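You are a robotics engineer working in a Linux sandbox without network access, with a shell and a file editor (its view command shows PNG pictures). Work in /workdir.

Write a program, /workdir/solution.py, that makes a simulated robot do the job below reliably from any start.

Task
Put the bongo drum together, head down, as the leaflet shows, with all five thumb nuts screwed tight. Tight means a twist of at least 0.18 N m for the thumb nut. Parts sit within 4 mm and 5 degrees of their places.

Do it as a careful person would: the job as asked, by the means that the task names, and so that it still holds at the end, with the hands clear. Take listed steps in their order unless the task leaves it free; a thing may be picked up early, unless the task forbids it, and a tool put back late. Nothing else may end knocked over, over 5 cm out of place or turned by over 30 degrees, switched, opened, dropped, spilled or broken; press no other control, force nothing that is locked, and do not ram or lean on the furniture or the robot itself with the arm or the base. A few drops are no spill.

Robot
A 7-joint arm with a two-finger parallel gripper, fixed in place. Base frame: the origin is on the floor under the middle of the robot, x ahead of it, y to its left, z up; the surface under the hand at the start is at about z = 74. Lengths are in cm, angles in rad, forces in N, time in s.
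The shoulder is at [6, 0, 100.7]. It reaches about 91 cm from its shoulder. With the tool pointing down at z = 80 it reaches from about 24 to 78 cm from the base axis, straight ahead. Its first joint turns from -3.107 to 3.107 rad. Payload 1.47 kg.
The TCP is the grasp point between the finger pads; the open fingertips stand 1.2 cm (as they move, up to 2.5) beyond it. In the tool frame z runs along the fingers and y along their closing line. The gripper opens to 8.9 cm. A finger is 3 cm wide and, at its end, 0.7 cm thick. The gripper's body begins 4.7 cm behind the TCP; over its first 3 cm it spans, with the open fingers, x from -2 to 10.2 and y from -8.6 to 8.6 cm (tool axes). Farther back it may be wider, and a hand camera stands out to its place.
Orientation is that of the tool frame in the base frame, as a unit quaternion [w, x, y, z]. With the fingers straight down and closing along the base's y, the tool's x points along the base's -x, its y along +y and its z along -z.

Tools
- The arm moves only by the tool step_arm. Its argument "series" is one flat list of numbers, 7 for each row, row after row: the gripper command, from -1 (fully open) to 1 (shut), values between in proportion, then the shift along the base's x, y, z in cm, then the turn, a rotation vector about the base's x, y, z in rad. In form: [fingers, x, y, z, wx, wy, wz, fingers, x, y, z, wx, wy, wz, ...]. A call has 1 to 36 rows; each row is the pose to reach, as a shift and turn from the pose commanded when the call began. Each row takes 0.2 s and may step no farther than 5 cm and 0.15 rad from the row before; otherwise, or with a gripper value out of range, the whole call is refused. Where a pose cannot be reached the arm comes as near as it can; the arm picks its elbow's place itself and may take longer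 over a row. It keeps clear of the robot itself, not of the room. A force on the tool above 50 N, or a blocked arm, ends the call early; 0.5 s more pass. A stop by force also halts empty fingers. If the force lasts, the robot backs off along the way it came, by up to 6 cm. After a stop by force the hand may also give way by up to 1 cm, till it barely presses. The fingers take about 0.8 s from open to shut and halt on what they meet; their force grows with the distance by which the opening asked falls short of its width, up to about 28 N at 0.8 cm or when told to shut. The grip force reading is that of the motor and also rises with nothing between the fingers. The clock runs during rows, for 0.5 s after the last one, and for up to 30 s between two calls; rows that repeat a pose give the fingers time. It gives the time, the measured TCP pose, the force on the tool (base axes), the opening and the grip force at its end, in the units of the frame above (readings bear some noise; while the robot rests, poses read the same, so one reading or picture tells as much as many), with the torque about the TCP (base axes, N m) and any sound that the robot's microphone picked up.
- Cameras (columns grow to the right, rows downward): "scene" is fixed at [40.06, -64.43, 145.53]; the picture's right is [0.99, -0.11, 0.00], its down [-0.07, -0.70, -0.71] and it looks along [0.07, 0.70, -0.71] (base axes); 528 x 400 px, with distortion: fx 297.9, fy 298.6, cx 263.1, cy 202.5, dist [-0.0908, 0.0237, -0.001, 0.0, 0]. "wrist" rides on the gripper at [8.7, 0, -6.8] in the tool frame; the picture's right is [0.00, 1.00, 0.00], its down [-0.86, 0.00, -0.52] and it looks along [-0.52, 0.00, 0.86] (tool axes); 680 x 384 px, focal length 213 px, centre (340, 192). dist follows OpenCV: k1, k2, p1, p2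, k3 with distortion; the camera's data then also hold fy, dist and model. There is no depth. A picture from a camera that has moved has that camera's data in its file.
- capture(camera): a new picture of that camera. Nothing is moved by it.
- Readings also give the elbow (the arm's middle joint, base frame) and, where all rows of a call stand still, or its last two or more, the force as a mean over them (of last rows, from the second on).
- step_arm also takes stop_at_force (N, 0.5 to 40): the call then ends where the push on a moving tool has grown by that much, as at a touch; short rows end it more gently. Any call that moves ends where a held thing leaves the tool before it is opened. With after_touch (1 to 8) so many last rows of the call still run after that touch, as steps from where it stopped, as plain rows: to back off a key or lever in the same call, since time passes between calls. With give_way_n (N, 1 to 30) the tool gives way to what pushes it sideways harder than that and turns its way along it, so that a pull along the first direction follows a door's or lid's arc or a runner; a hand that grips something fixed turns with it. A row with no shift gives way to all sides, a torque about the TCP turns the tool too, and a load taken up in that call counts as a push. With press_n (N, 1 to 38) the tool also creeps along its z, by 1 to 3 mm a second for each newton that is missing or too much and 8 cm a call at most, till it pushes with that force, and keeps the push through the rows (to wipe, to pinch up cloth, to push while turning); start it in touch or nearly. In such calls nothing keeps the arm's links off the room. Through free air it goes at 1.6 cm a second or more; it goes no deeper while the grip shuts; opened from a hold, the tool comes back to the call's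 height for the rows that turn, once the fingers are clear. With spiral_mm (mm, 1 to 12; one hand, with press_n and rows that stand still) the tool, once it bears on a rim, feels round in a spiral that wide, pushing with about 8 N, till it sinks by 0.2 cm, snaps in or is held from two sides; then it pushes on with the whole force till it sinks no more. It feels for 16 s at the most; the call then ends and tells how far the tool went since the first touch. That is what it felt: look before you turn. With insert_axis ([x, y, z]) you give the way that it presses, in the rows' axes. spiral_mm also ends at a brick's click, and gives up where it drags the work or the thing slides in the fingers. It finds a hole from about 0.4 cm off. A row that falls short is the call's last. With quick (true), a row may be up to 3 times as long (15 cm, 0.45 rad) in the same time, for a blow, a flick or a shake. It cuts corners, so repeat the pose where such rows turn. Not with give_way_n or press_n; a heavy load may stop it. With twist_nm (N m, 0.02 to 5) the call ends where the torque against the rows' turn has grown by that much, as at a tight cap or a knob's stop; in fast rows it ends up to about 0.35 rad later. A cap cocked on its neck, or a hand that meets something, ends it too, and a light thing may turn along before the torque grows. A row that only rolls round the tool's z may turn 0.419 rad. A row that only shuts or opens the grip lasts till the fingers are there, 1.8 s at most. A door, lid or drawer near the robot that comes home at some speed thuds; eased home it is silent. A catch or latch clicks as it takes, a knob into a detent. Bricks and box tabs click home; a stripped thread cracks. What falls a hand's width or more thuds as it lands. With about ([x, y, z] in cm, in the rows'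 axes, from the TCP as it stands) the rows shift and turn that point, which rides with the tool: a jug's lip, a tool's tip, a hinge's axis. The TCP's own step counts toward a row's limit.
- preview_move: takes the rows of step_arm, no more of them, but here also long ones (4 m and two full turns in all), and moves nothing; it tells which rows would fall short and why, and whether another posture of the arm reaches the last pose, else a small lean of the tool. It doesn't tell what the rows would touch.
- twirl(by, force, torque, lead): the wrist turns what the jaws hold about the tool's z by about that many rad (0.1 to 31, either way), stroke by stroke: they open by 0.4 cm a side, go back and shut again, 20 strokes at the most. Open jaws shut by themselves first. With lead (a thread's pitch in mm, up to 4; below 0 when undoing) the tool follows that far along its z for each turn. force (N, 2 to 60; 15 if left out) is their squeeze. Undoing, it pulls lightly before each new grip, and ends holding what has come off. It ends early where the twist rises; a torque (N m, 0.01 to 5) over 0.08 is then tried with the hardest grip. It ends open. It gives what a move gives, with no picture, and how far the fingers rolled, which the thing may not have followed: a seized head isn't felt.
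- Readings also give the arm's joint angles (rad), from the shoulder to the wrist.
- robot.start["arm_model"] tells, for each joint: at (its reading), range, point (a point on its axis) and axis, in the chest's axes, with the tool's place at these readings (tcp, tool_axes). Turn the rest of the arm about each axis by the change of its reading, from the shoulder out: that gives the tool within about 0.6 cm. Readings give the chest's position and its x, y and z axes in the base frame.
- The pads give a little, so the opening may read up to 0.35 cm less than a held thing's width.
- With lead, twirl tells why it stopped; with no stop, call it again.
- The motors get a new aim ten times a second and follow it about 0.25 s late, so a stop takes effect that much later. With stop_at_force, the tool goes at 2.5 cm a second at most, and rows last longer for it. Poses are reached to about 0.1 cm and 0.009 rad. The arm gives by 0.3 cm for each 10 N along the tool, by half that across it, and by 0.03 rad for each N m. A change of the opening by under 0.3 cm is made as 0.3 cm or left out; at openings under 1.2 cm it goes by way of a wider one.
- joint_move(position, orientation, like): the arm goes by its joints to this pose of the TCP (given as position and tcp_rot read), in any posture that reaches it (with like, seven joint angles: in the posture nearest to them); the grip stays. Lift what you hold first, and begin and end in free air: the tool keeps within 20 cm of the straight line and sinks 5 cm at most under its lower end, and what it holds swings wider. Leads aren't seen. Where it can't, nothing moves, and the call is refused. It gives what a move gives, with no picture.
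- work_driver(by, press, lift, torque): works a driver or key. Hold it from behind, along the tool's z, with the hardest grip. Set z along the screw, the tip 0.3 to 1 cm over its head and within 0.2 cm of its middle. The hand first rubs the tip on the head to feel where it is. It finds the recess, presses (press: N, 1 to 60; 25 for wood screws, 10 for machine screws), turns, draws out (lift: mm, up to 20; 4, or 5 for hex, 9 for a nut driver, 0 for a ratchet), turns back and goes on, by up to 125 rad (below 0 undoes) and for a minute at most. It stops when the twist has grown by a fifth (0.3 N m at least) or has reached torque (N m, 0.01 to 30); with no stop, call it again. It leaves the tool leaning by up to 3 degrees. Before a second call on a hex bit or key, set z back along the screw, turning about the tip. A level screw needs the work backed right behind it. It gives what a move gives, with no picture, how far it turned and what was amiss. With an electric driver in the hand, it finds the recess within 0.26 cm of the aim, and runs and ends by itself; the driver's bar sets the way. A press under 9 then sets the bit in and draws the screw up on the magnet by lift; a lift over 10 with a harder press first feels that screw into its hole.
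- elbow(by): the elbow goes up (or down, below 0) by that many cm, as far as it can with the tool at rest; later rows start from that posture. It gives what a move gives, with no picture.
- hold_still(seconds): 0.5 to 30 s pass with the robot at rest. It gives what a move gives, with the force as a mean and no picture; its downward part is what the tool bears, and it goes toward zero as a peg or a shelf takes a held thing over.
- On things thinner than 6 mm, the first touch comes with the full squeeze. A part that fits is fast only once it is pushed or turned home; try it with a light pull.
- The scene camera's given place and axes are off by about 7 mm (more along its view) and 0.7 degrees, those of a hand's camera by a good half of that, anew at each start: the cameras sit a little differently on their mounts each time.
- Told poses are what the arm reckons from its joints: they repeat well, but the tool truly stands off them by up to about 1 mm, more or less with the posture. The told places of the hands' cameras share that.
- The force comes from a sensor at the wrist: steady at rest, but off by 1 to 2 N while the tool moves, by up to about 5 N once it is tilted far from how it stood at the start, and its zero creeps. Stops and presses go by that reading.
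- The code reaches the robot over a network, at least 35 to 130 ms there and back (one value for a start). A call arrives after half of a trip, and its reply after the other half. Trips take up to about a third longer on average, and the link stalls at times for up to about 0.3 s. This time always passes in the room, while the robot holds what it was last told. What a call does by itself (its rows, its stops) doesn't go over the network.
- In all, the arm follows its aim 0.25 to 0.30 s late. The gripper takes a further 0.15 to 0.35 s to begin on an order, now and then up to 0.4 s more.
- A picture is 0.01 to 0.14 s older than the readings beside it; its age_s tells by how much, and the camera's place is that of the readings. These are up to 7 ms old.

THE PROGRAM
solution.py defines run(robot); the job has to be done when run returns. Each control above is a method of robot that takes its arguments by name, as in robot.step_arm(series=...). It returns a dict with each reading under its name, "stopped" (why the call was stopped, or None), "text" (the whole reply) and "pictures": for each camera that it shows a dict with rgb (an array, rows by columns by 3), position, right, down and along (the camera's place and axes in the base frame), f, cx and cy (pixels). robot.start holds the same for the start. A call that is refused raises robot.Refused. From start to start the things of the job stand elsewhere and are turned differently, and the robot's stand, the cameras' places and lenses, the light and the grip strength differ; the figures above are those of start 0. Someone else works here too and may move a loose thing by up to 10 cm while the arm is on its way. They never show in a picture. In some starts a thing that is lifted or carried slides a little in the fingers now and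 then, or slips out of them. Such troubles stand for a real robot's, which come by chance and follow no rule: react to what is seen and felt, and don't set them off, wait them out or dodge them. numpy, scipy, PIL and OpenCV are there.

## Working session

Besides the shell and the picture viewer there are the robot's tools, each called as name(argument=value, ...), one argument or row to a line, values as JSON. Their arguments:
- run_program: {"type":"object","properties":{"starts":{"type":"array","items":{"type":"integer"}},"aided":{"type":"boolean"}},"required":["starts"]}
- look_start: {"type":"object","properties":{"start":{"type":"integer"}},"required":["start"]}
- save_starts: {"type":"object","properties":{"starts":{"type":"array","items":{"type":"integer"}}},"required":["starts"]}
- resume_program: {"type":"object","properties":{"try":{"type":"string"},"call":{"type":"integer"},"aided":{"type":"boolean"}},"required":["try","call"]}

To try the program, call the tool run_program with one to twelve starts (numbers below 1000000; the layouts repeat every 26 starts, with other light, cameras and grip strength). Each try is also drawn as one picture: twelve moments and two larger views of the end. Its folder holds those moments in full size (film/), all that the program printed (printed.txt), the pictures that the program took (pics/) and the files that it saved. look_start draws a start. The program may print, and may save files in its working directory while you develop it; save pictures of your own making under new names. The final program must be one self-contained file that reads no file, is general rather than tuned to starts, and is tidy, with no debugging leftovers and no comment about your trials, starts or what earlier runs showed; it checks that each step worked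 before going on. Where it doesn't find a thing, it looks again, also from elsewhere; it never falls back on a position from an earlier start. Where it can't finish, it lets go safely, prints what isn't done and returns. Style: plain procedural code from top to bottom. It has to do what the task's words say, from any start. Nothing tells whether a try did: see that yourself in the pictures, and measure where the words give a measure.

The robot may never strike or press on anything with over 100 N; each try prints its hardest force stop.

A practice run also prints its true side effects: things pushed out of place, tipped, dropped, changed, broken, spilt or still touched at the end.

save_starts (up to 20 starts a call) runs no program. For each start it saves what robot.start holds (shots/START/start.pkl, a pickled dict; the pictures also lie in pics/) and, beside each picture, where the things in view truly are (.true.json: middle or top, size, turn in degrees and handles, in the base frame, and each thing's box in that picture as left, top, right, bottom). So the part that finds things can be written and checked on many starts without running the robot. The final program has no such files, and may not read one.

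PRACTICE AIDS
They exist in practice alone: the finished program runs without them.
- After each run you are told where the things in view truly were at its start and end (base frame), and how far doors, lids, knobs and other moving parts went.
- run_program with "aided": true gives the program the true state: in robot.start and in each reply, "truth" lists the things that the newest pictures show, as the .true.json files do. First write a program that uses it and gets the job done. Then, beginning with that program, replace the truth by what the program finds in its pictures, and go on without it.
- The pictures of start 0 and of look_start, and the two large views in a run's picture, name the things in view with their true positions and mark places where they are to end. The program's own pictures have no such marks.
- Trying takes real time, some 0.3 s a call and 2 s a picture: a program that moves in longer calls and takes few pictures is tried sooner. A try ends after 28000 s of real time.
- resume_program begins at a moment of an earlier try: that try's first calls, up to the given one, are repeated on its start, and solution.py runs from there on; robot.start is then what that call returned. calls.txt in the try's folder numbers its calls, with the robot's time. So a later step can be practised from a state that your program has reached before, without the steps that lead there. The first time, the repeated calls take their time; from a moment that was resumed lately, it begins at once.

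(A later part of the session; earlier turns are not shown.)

View /workdir/pics/m_scene0.png

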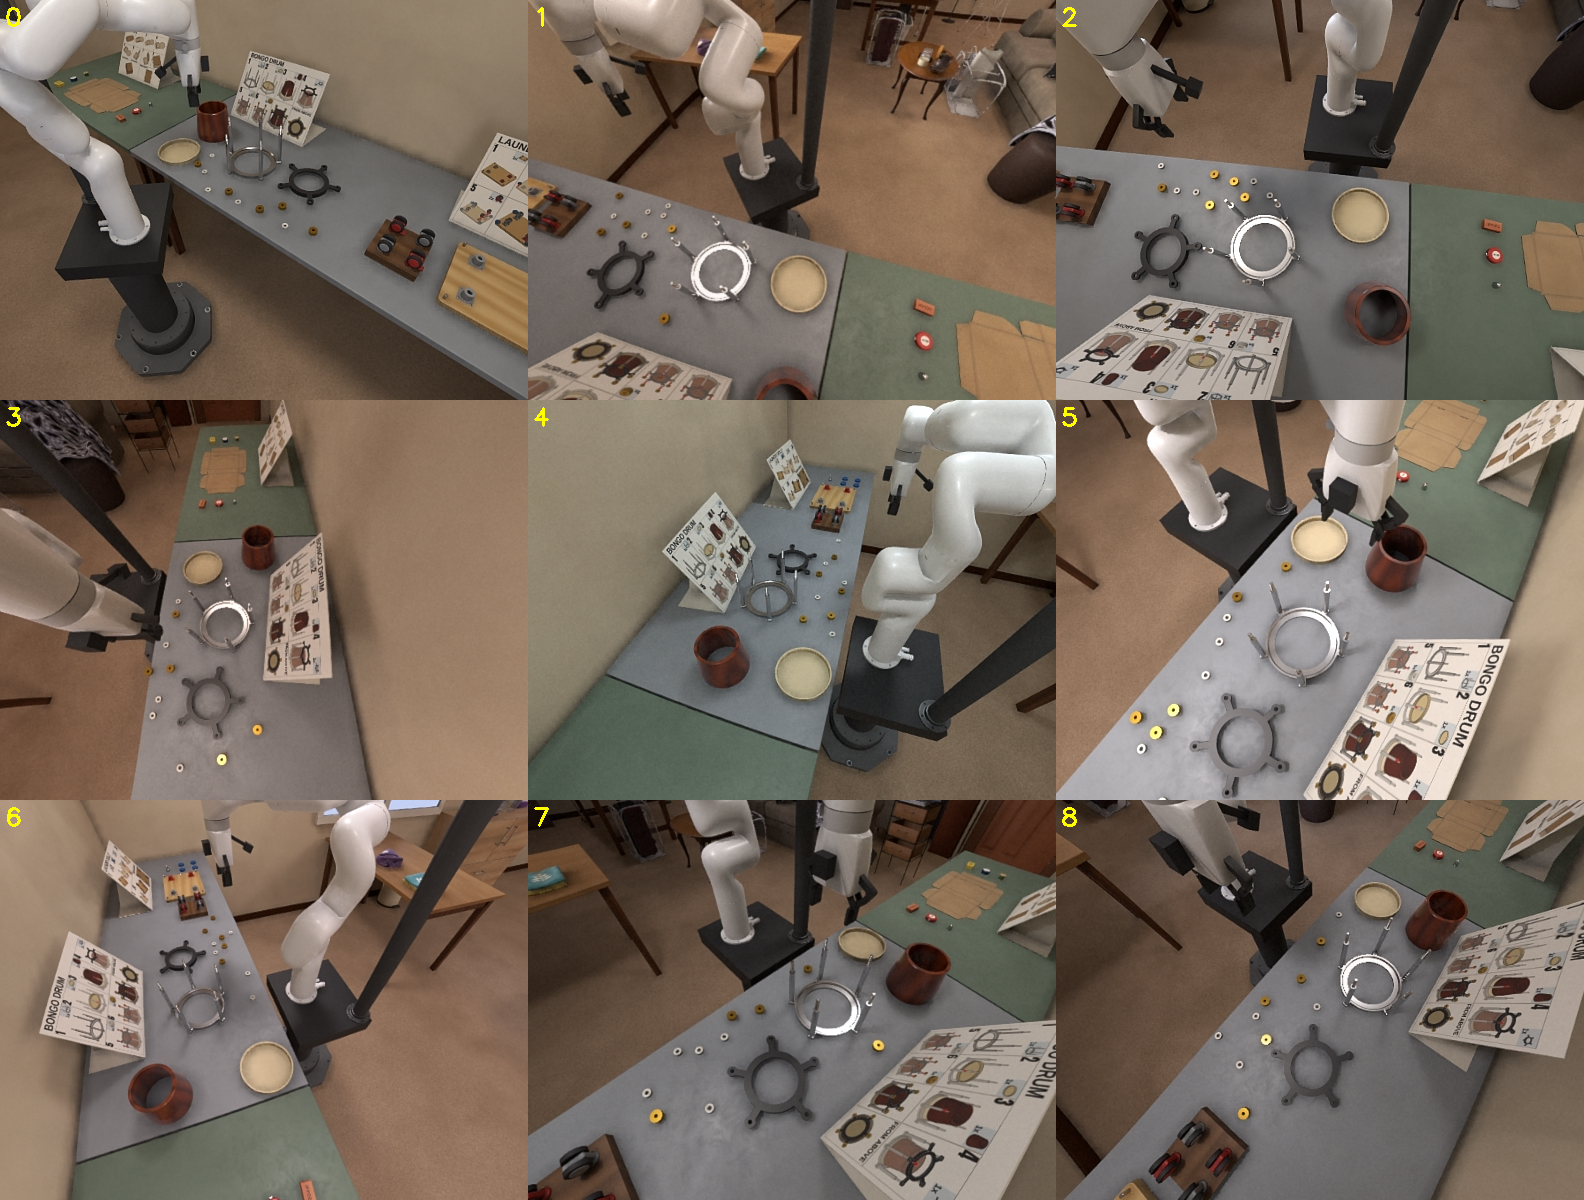

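View /workdir/pics/m_wrist0.png

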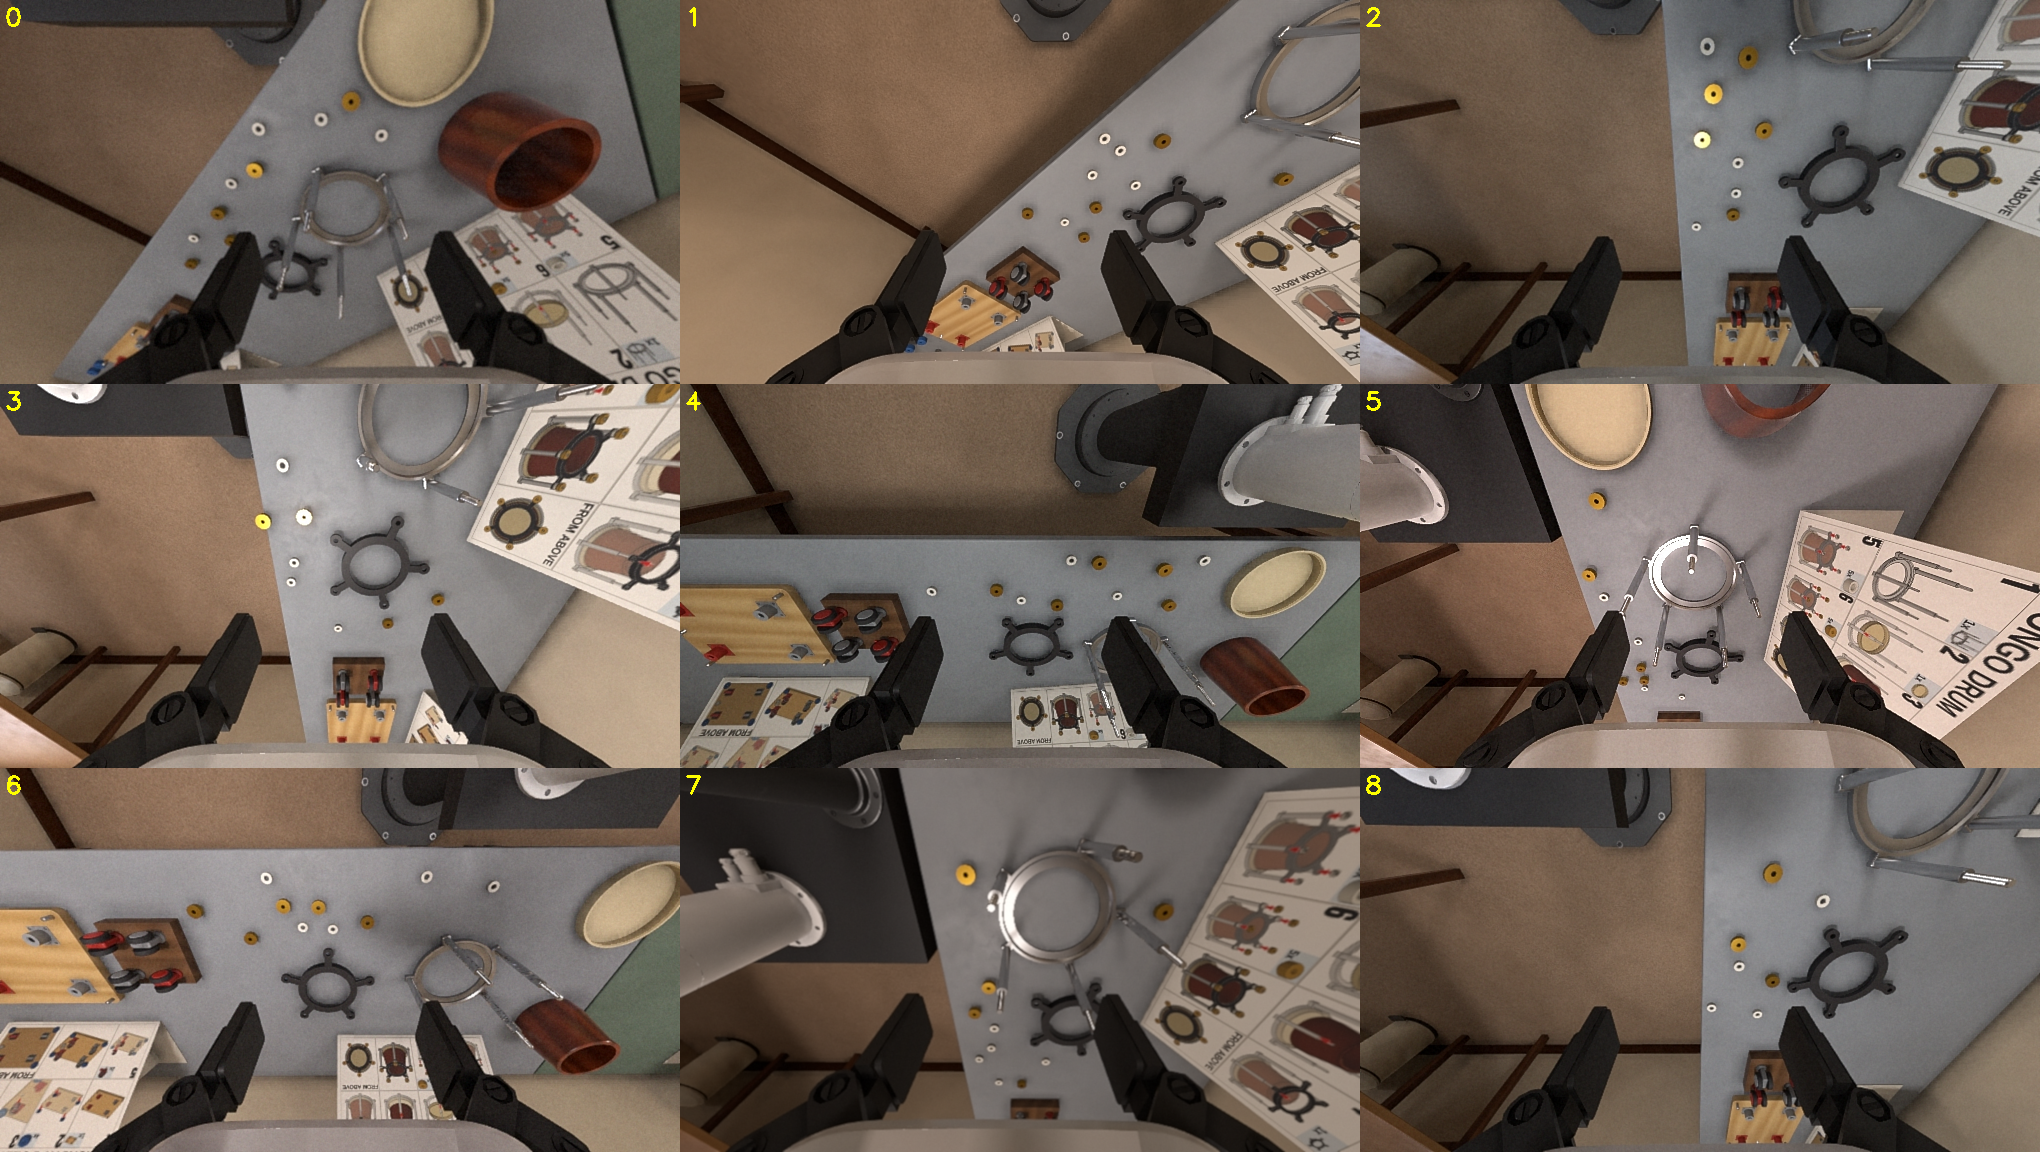

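```bash
cd /workdir; mkdir -p dev; cat > dev/base.py <<'E'
import time, pickle
import numpy as np, cv2
from scipy.spatial.transform import Rotation as Rot

def rot_of(r):
    w,x,y,z=r['tcp_rot']
    return Rot.from_quat([x,y,z,w]).as_matrix()
def down(yaw, lean=0.0):
    "camera looks towards heading yaw; lean>0 tips the fingers towards heading"
    return (Rot.from_euler('z',yaw)*Rot.from_euler('y',np.pi-lean)).as_matrix()
def quat(R):
    x,y,z,w=Rot.from_matrix(R).as_quat(); return [float(w),float(x),float(y),float(z)]
class S: pass
def init(robot):
    S.robot=robot; S.last=robot.start; S.p=np.array(robot.start['position'],float); S.R=rot_of(robot.start); S.g=-1.0; S.log=[]
def go(p,R=None,g=None,step=4.0,turn=0.14,**kw):
    p=np.array(p,float); R=S.R if R is None else R; g=S.g if g is None else g
    rv=Rot.from_matrix(R@S.R.T).as_rotvec(); d=p-S.p
    n=max(1,int(np.ceil(max(np.linalg.norm(d)/step,np.linalg.norm(rv)/turn))))
    while n>0:
        k=min(n,36); rows=[]
        for i in range(1,k+1): rows+=[g,*(d*i/n),*(rv*i/n)]
        r=S.robot.step_arm(series=[float(v) for v in rows],**kw)
        S.p=S.p+d*k/n; S.R=Rot.from_rotvec(rv*k/n).as_matrix()@S.R
        d=d*(1-k/n); rv=rv*(1-k/n); n-=k
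        S.last=r; S.g=g
        if r['stopped']:
            print('stopped',r['stopped']); S.p=np.array(r['position']); S.R=rot_of(r); break
    return r
def jgo(p,R,**kw):
    r=S.robot.joint_move(position=[float(v) for v in p],orientation=quat(R),**kw)
    S.p=np.array(p,float); S.R=R; S.last=r
    return r
def shot(name):
    r=S.robot.capture(camera='wrist')
    S.log.append((name,r)); return r
def save(name='log.pkl'):
    pickle.dump(S.log,open(name,'wb'))
E
cat dev/base.py > solution.py; cat >> solution.py <<'E'
def run(robot):
    init(robot)
    print(robot.start.keys())
    t0=time.time()
    r=go([47,-13,110],down(-0.12))
    print(time.time()-t0, r.keys(), r['text'], r['pictures'].keys())
    r=go([58,-12,106],down(-0.12,0.45))
    print(r['text'])
    t0=time.time()
    r=shot('leaf'); print(time.time()-t0, r.keys(), r['text'])
    r=go([62,-4,102],down(-0.12,0.45)); print(r['text'])
    r=go([62,-22,102],down(-0.12,0.45)); print(r['text'])
    r=go([52,-13,102],down(-0.12,0.45)); print(r['text'])
    print(robot.preview_move(series=[-1,50,0,0,0,0,0]))
E
```

```text
(no output)
```

run_program(
  starts=[21],
  aided=true,
)

```text
start 21: the program ran to its end; ended at 8 s after 7 calls; force stops 0; side effects: none; picture: runs/004_start21/film.png
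truly, at the start (base frame, cm): drum hoop middle [46.4, -6.8, 82.4], turned -93.0 degrees; drum head middle [36.5, 20.7, 74.9], turned 91.0 degrees; drum shell middle [63.3, 25.0, 80.2], turned -13.0 degrees; bottom ring middle [50.5, -33.2, 74.9], turned -89.0 degrees; lug spacer middle [34.4, -36.4, 74.4], turned 102.0 degrees; lug spacer middle [33.8, -31.5, 74.4], turned -18.0 degrees; lug spacer middle [27.2, 2.9, 74.4], turned -152.0 degrees; lug spacer middle [28.3, -6.5, 74.4], turned 139.0 degrees; lug spacer middle [38.2, -56.3, 74.4], turned 157.0 degrees; thumb nut middle [31.4, -49.5, 74.7], turned -141.0 degrees; thumb nut middle [28.4, -35.7, 74.7], turned -132.0 degrees; thumb nut middle [32.6, -22.6, 74.7], turned -120.0 degrees; thumb nut middle [30.2, -57.1, 74.7], turned -45.0 degrees; thumb nut middle [39.6, -47.7, 74.7], turned 103.0 degrees; leaflet middle [76.8, -13.6, 87.3], turned -97.0 degrees
truly, at the end (base frame, cm): drum hoop middle [46.4, -6.8, 82.4], turned -93.0 degrees; drum head middle [36.5, 20.7, 74.9], turned 91.0 degrees; drum shell middle [63.3, 25.0, 80.2], turned -13.0 degrees; bottom ring middle [50.5, -33.2, 74.9], turned -89.0 degrees; lug spacer middle [34.4, -36.4, 74.4], turned 102.0 degrees; lug spacer middle [33.8, -31.5, 74.4], turned -18.0 degrees; lug spacer middle [27.2, 2.9, 74.4], turned -152.0 degrees; lug spacer middle [28.3, -6.5, 74.4], turned 139.0 degrees; thumb nut middle [31.4, -49.5, 74.7], turned -141.0 degrees; thumb nut middle [28.4, -35.7, 74.7], turned -132.0 degrees; thumb nut middle [32.6, -22.6, 74.7], turned -120.0 degrees; thumb nut middle [30.2, -57.1, 74.7], turned -45.0 degrees; thumb nut middle [39.6, -47.7, 74.7], turned 103.0 degrees; leaflet middle [76.8, -13.6, 87.3], turned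 -97.0 degrees
_force: 0.1
joint angles: [-1.37, -0.529, 0.941, 2.309, 0.766, 0.836, 2.416]
elbow: [7.69, 12.7, 127.61]
joints allow a turn about the tool's z of: [0.873, -5.934]
chest position: [-0.01, 0.0, 100.69]
chest axes: [[1.0, 0.0, 0.0], [0.0, 1.0, 0.0], [0.0, 0.0, 1.0]]
{'stopped': None, 'text': 'would fall short: row 1 (row 1: joint 1 at its end (1 is at the shoulder); short by 18.0 cm and 0.0 rad; no clear posture reaches the last pose from here)', 'would fall short': 'row 1 (row 1: joint 1 at its end (1 is at the shoulder); short by 18.0 cm and 0.0 rad; no clear posture reaches the last pose from here)', 'truth': [{'name': 'drum hoop', 'centre': [46.4, -6.8, 82.4], 'size': [22.1, 21.0, 16.8], 'yaw': -93.0, 'tilt': 0, 'foot_top_z': [74.0, 90.8]}, {'name': 'drum head', 'centre': [36.5, 20.7, 74.9], 'size': [17.0, 17.0, 1.9], 'yaw': 91.0, 'tilt': 0, 'foot_top_z': [74.0, 75.9]}, {'name': 'drum shell', 'centre': [63.3, 25.0, 80.2], 'size': [15.5, 15.5, 12.5], 'yaw': -13.0, 'tilt': 0, 'foot_top_z': [74.0, 86.5]}, {'name': 'bottom ring', 'centre': [50.5, -33.2, 74.9], 'size': [22.1, 21.2, 1.8], 'yaw': -89.0, 'tilt': 0, 'foot_top_z': [74.0, 75.8]}, {'name': 'lug spacer', 'centre': [34.4, -36.4, 74.4], 'size': [2.0, 2.0, 0.9], 'yaw': 102.0, 'tilt': 0, 'foot_top_z': [74.0, 74.9]}, {'name': 'lug spacer', 'centre': [33.8, -31.5, 74.4], 'size': [2.0, 2.0, 0.9], 'yaw': -18.0, 'tilt': 0, 'foot_top_z': [74.0, 74.9]}, {'name': 'lug spacer', 'centre': [27.2, 2.9, 74.4], 'size': [2.0, 2.0, 0.9], 'yaw': -152.0, 'tilt': 0, 'foot_top_z': [74.0, 74.9]}, {'name': 'lug spacer', 'centre': [28.3, -6.5, 74.4], 'size': [2.0, 2.0, 0.9], 'yaw': 139.0, 'tilt': 0, 'foot_top_z': [74.0, 74.9]}, {'name': 'thumb nut', 'centre': [31.4, -49.5, 74.7], 'size': [2.8, 2.8, 1.5], 'yaw': -141.0, 'tilt':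 0, 'foot_top_z': [74.0, 75.5]}, {'name': 'thumb nut', 'centre': [28.4, -35.7, 74.7], 'size': [2.8, 2.8, 1.5], 'yaw': -132.0, 'tilt': 0, 'foot_top_z': [74.0, 75.5]}, {'name': 'thumb nut', 'centre': [32.6, -22.6, 74.7], 'size': [2.8, 2.8, 1.5], 'yaw': -120.0, 'tilt': 0, 'foot_top_z': [74.0, 75.5]}, {'name': 'thumb nut', 'centre': [30.2, -57.1, 74.7], 'size': [2.8, 2.8, 1.5], 'yaw': -45.0, 'tilt': 0, 'foot_top_z': [74.0, 75.5]}, {'name': 'thumb nut', 'centre': [39.6, -47.7, 74.7], 'size': [2.8, 2.8, 1.5], 'yaw': 103.0, 'tilt': 0, 'foot_top_z': [74.0, 75.5]}, {'name': 'leaflet', 'centre': [76.8, -13.6, 87.3], 'size': [42.0, 19.3, 26.5], 'yaw': -97.0, 'tilt': 0, 'foot_top_z': [74.0, 100.5]}], 'pictures': {}}
```

```bash
cd /workdir/runs/004_start21; ls . pics film; cut -c1-400 printed.txt | head -50; cat calls.txt
```

```text
.:
calls.txt
film
film.png
pics
printed.txt
solution.py

film:
00_0s.png
01_0s.png
02_0s.png
03_6s.png
04_6s.png
05_6s.png
06_6s.png
07_6s.png
08_6s.png
09_8s.png
10_8s.png
11_8s.png

pics:
000_scene.json
000_scene.png
000_wrist.json
000_wrist.png
003_wrist.json
003_wrist.png
dict_keys(['stopped', 'text', 't', 'position', 'tcp_rot', 'wrist_force', 'ft_torque', 'gripper_width', 'grip_force', 'joint angles', 'elbow', 'chest position', 'chest axes', 'truth', 'pictures', 'arm_model'])
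0.6122074127197266 dict_keys(['stopped', 'text', 't', 'position', 'tcp_rot', 'wrist_force', 'ft_torque', 'gripper_width', 'grip_force', 'joint angles', 'elbow', "joints allow a turn about the tool's z of", 'chest position', 'chest axes', 'truth', 'pictures']) t: 1.0
position: [46.92, -12.96, 109.88]
tcp_rot: [0.0, 0.06, 0.998, -0.001]
wrist_force: [-0.1, -0.2, 0.1]
ft_torque: [0.03, -0.01, 0.0]
gripper_width: 8.89
grip_force: 0.0
joint angles: [-0.417, -0.164, 0.099, 1.838, 0.016, 1.464, 2.943]
elbow: [6.59, 0.31, 130.5]
joints allow a turn about the tool's z of: [0.0, -6.109]
chest position: [-0.01, 0.0, 100.69]
chest axes: [[1.0, 0.0, 0.0], [0.0, 1.0, 0.0], [0.0, 0.0, 1.0]] dict_keys([])
t: 2.5
position: [58.02, -12.01, 106.02]
tcp_rot: [0.22, 0.059, 0.974, -0.012]
wrist_force: [0.2, 1.1, 0.6]
ft_torque: [-0.15, 0.06, -0.07]
gripper_width: 8.89
grip_force: 0.0
joint angles: [-0.379, -0.136, 0.129, 2.082, 0.106, 0.756, 2.953]
elbow: [7.4, 0.19, 130.41]
joints allow a turn about the tool's z of: [0.0, -6.109]
chest position: [-0.01, 0.0, 100.69]
chest axes: [[1.0, 0.0, 0.0], [0.0, 1.0, 0.0], [0.0, 0.0, 1.0]]
0.5787312984466553 dict_keys(['stopped', 'text', 'taken', 'truth', 'pictures']) taken
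t: 4.2
position: [62.04, -3.99, 102.01]
tcp_rot: [0.224, 0.059, 0.973, -0.015]
wrist_force: [0.1, 1.3, 0.9]
ft_torque: [-0.16, 0.07, -0.08]
gripper_width: 8.89
grip_force: 0.0
joint angles: [-1.529, -0.143, 1.424, 2.073, 0.195, 0.644, 3.06]
elbow: [11.01, 3.71, 129.79]
joints allow a turn about the tool's z of: [0.524, -6.109]
chest position: [-0.01, 0.0, 100.69]
chest axes: [[1.0, 0.0, 0.0], [0.0, 1.0, 0.0], [0.0, 0.0, 1.0]]
t: 6.1
position: [61.98, -22.05, 101.98]
tcp_rot: [0.223, 0.057, 0.973, -0.013]
wrist_force: [0.2, 1.5, 0.6]
ft_torque: [-0.19, 0.06, -0.1]
gripper_width: 8.89
grip_force: 0.0
joint angles: [-2.45, -0.314, 1.925, 1.871, 0.623, 0.803, 2.454]
elbow: [17.49, 3.08, 128.0]
joints allow a turn about the tool's z of: [0.873, -5.585]
chest position: [-0.01, 0.0, 100.69]
chest axes: [[1.0, 0.0, 0.0], [0.0, 1.0, 0.0], [0.0, 0.0, 1.0]]
1 1.0 s step_arm
2 2.5 s step_arm
3 2.6 s capture
4 4.2 s step_arm
5 6.1 s step_arm
6 8.3 s step_arm
7 8.4 s preview_move
```

```bash
cd /workdir; python3 -c "
import cv2
im=cv2.imread('runs/004_start21/pics/003_wrist.png')
cv2.imwrite('pics/a.png',cv2.resize(cv2.rotate(im,cv2.ROTATE_180),None,fx=2,fy=2,interpolation=cv2.INTER_CUBIC))"
```

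```text
(no output)
```

View /workdir/pics/a.png

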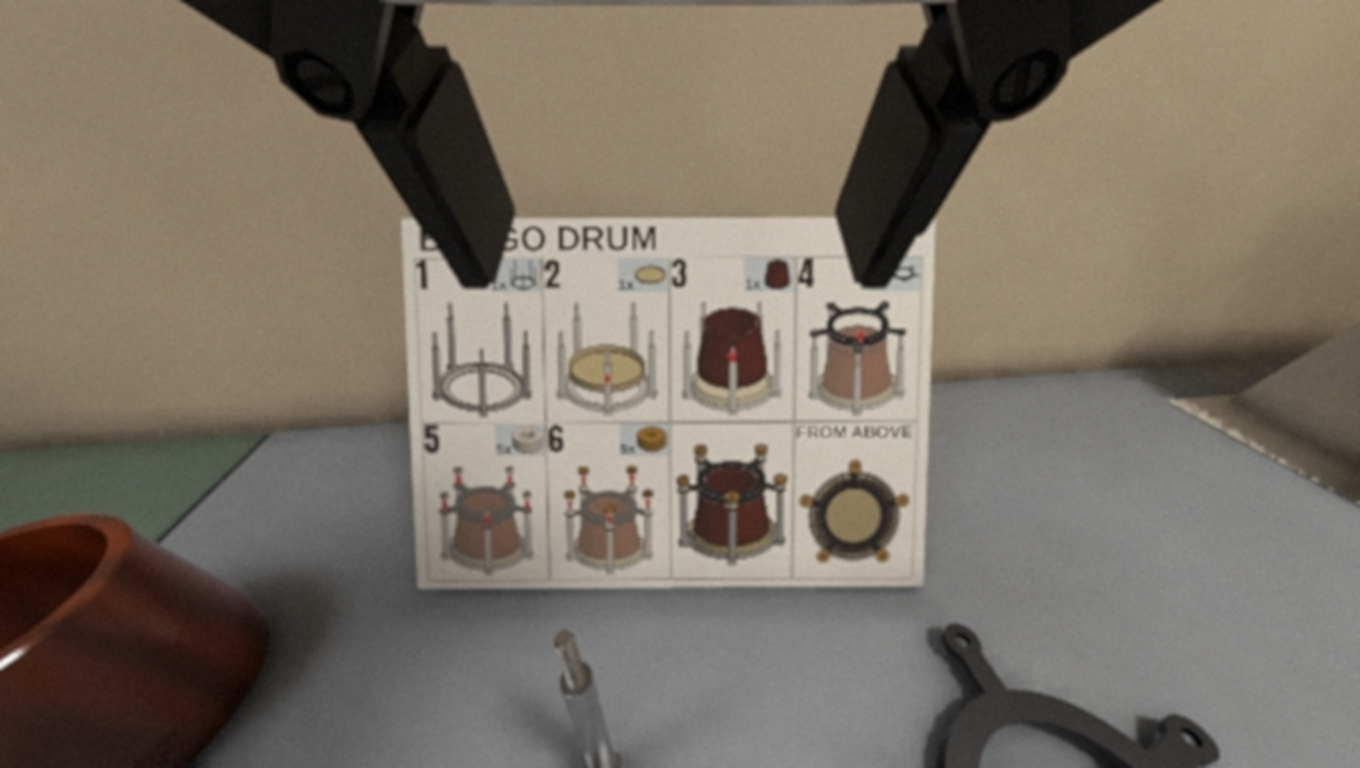

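```bash
cd /workdir; cat dev/base.py > solution.py; cat >> solution.py <<'E'
def cam_at(c,yaw,lean=0):
    R=down(yaw,lean); return np.array(c)-R@np.array([8.7,0,-6.8]),R
def run(robot):
    init(robot)
    T={}
    for t in robot.start['truth']: T.setdefault(t['name'],[]).append(np.array(t['centre']))
    h=T['drum hoop'][0]; hd=T['drum head'][0]; sh=T['drum shell'][0]; rg=T['bottom ring'][0]
    def v(name,p,yaw,lean=0):
        R=down(yaw,lean)
        r=go(p,R); r=go(p,R); print(name,r['position'],r['joint angles'],r["joints allow a turn about the tool's z of"]); shot(name); S.log[-1][1]['state']=r
    v('a',[40,-10,108],0)
    v('leaf',[66,-10,98],0,0.5)
    v('leaf',[66,-20,98],0,0.5)
    v('leaf',[66,0,98],0,0.5)
    v('hoop',h+[0,0,16],0)
    v('hoop',h+[8,0,13],0)
    v('hoop',h+[-9,0,12],0)
    v('hoop',h+[0,0,12],-0.8)
    go(h+[0,0,16],down(0))
    go(sh+[0,0,18],down(0))
    v('shell',sh+[0,0,11],0)
    v('shell',sh+[8,0,11],0)
    v('shell',sh+[-13,0,11],0)
    v('shell',sh+[-15,0,2],0,0.3)
    go(sh+[-15,0,12],down(0))
    v('head',hd+[0,0,14],0)
    v('head',hd+[8,0,10],0)
    v('head',hd+[0,0,5],0)
    go(hd+[0,0,25]); go(rg+[0,0,25])
    v('ring',rg+[0,0,14],0)
    v('ring',rg+[8,0,10],0)
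    v('ring',rg+[0,0,4],0)
    v('ring',rg+[-10,0,3],0)
    n=T['thumb nut'][0]
    v('nut',n+[0,0,3],0)
    v('nut',n+[6,0,3],0)
    for g in [-0.5,0,0.5,1]:
        r=go(S.p,g=g); r=go(S.p,g=g);print(g,r['gripper_width'],r['grip_force']); shot('g'); S.log[-1][1]['state']=r
    save()
E
```

```text
(no output)
```

run_program(
  starts=[6],
  aided=true,
)

```text
start 6: the program ran to its end; ended at 74 s after 80 calls; force stops 0; side effects: none; picture: runs/005_start6/film.png
truly, at the start (base frame, cm): drum hoop middle [46.4, -4.4, 82.4], turned -31.0 degrees; drum head middle [29.7, 25.2, 74.9], turned -160.0 degrees; drum shell middle [61.6, 24.7, 80.2], turned -109.0 degrees; bottom ring middle [48.8, -35.0, 74.9], turned 88.0 degrees; lug spacer middle [23.7, -16.0, 74.4], turned -80.0 degrees; lug spacer middle [25.5, -3.0, 74.4], turned -46.0 degrees; lug spacer middle [33.5, -39.8, 74.4], turned -24.0 degrees; lug spacer middle [23.8, -45.5, 74.4], turned 175.0 degrees; lug spacer middle [34.0, -33.5, 74.4], turned 73.0 degrees; thumb nut middle [28.9, -43.1, 74.7], turned 3.0 degrees; thumb nut middle [32.4, -26.4, 74.7], turned -142.0 degrees; thumb nut middle [35.8, -51.0, 74.7], turned 91.0 degrees; thumb nut middle [29.8, -60.8, 74.7], turned 131.0 degrees; thumb nut middle [29.2, -36.2, 74.7], turned 176.0 degrees
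truly, at the end (base frame, cm): drum hoop middle [46.4, -4.4, 82.4], turned -31.0 degrees; drum head middle [29.7, 25.2, 74.9], turned -160.0 degrees; drum shell middle [61.6, 24.7, 80.2], turned -109.0 degrees; bottom ring middle [48.8, -35.0, 74.9], turned 88.0 degrees; lug spacer middle [33.5, -39.8, 74.4], turned -24.0 degrees; lug spacer middle [34.0, -33.5, 74.4], turned 73.0 degrees; thumb nut middle [28.9, -43.1, 74.7], turned 3.0 degrees; thumb nut middle [32.4, -26.4, 74.7], turned -142.0 degrees; thumb nut middle [35.8, -51.0, 74.7], turned 91.0 degrees; thumb nut middle [29.8, -60.8, 74.7], turned 131.0 degrees; thumb nut middle [29.2, -36.2, 74.7], turned 176.0 degrees; braked castor middle [43.5, -70.1, 78.2], turned -90.0 degrees; castor holder middle [39.0, -73.0, 75.3], turned -90.0 degrees
a [40.01, -9.97, 108.01] [-0.826, -0.469, 0.417, 2.121, 0.185, 1.457, 2.67] [1.396, -6.283]
leaf [65.93, -9.98, 97.98] [-0.737, 0.183, 0.576, 2.007, -0.017, 0.49, 2.96] [0.175, -6.283]
leaf [65.94, -19.95, 97.98] [-0.888, 0.284, 0.574, 1.883, 0.038, 0.55, 2.744] [0.349, -6.283]
leaf [66.0, 0.01, 98.02] [0.387, 0.138, -0.398, 2.044, 0.11, 0.475, 3.063] [0.0, -6.283]
hoop [46.42, -4.36, 98.41] [1.93, 0.421, -2.168, 2.208, 0.37, 1.206, 2.719] [0.873, -5.934]
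hoop [54.39, -4.38, 95.31] [1.234, 0.703, -1.618, 1.951, 0.731, 1.314, 2.517] [0.698, -5.934]
hoop [37.44, -4.45, 94.41] [1.843, 0.941, -2.197, 2.522, 0.731, 1.367, 2.342] [1.047, -5.934]
hoop [46.39, -4.39, 94.37] [1.414, 1.079, -1.923, 2.217, 0.972, 1.532, 3.063] [0.0, -6.283]
shell [61.6, 24.73, 91.16] [1.258, 1.101, -1.459, 1.428, 1.091, 1.536, 3.011] [0.0, -6.283]
shell [68.19, 24.77, 91.16] [0.935, 1.436, -1.838, 0.998, 1.599, 1.864, 3.065] [0.0, -6.109]
shell [47.13, 24.73, 91.15] [1.669, 1.614, -1.988, 1.976, 1.445, 1.97, 2.817] [0.175, -5.934]
shell [45.19, 24.77, 82.14] [2.075, 1.73, -1.703, 2.353, 1.67, 1.491, 2.88] [0.175, -5.934]
head [28.25, 25.18, 88.88] [2.135, 2.053, -2.166, 2.475, 1.433, 2.306, 2.896] [0.0, 0.0]
head [36.24, 25.22, 84.86] [2.068, 1.798, -1.906, 2.354, 1.501, 1.965, 2.876] [0.175, -1.745]
head [33.53, 25.21, 83.13] [2.122, 2.012, -1.93, 2.44, 1.613, 2.131, 2.913] [0.0, -5.934]
ring [52.53, -34.97, 92.11] [0.288, 1.028, -1.473, 1.555, 1.026, 1.497, 1.918] [1.222, -5.411]
ring [60.55, -34.94, 88.12] [0.115, 1.155, -1.34, 1.232, 1.105, 1.51, 2.084] [0.873, -5.411]
ring [52.56, -34.95, 82.12] [0.284, 1.148, -1.354, 1.655, 1.159, 1.34, 1.862] [1.222, -6.109]
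ring [42.63, -34.95, 81.08] [0.398, 1.093, -1.422, 1.991, 1.178, 1.26, 1.642] [1.396, -5.236]
nut [32.66, -43.01, 80.91] [0.14, 1.079, -1.408, 1.993, 1.168, 1.244, 1.393] [1.745, -5.061]
nut [38.65, -43.04, 80.89] [0.133, 1.115, -1.374, 1.852, 1.171, 1.278, 1.524] [1.571, -5.236]
-0.5 6.69 0.1
0 4.47 0.1
0.5 2.19 0.0
1 0.0 19.4
```

```bash
cd /workdir; ls runs/005_start6 runs/005_start6/pics | tr '\n' ' '; cat > dev/show.py <<'E'
import sys,pickle,cv2,numpy as np
def mont(ims,cols,out,scale=1):
    ims=list(ims)
    while len(ims)%cols: ims.append(np.zeros_like(ims[0]))
    m=np.vstack([np.hstack(ims[i:i+cols]) for i in range(0,len(ims),cols)])
    if scale!=1: m=cv2.resize(m,None,fx=scale,fy=scale,interpolation=cv2.INTER_CUBIC if scale>1 else cv2.INTER_AREA)
    cv2.imwrite(out,m)
if __name__=='__main__':
    L=pickle.load(open(sys.argv[1],'rb'))
    idx=[int(i) for i in sys.argv[2].split(',')]
    ims=[]
    for i in idx:
        im=L[i][1]['pictures']['wrist']['rgb'][::-1,::-1,::-1].copy()
        cv2.putText(im,str(i),(5,25),0,0.7,(0,255,255),1); ims.append(im)
    mont(ims,int(sys.argv[3]),'pics/a.png',float(sys.argv[4]) if len(sys.argv)>4 else 1)
E
python3 dev/show.py runs/005_start6/log.pkl 1,2,3,4,5,6 2 1.1
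```

```text
runs/005_start6: calls.txt film film.png log.pkl pics printed.txt solution.py  runs/005_start6/pics: 000_scene.json 000_scene.png 000_wrist.json 000_wrist.png 003_wrist.json 003_wrist.png 007_wrist.json 007_wrist.png 010_wrist.json 010_wrist.png 014_wrist.json 014_wrist.png 017_wrist.json 017_wrist.png 021_wrist.json 021_wrist.png 024_wrist.json 024_wrist.png 028_wrist.json 028_wrist.png 034_wrist.json 034_wrist.png 037_wrist.json 037_wrist.png 041_wrist.json 041_wrist.png 044_wrist.json 044_wrist.png 049_wrist.json 049_wrist.png 052_wrist.json 052_wrist.png 056_wrist.json 056_wrist.png 062_wrist.json 062_wrist.png 065_wrist.json 065_wrist.png 069_wrist.json 069_wrist.png 072_wrist.json 072_wrist.png 076_wrist.json 076_wrist.png 079_wrist.json 079_wrist.png 082_wrist.json 082_wrist.png 086_wrist.json 086_wrist.png 089_wrist.json 089_wrist.png 093_wrist.json 093_wrist.png 
```

View /workdir/pics/a.png

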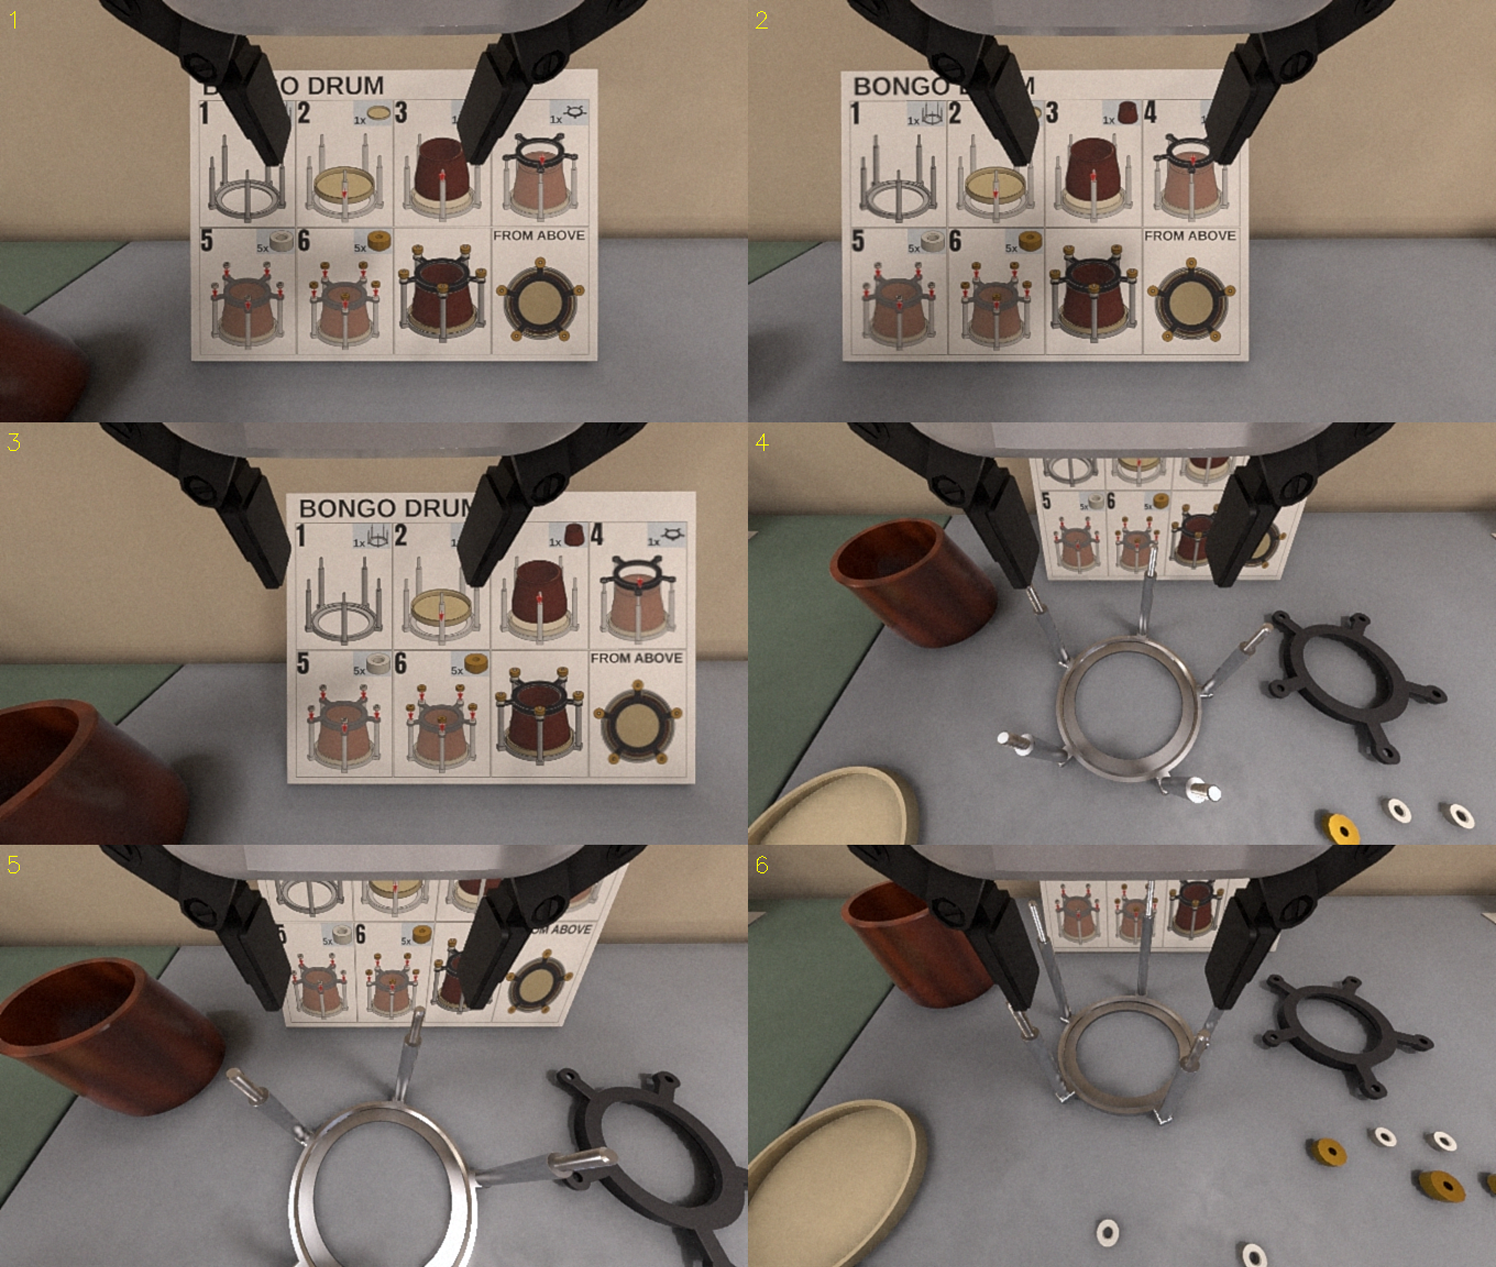

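```bash
cd /workdir; python3 dev/show.py runs/005_start6/log.pkl 8,9,11,13,14,16,17,18,19,20,22,24 3 0.95
```

```text
(no output)
```

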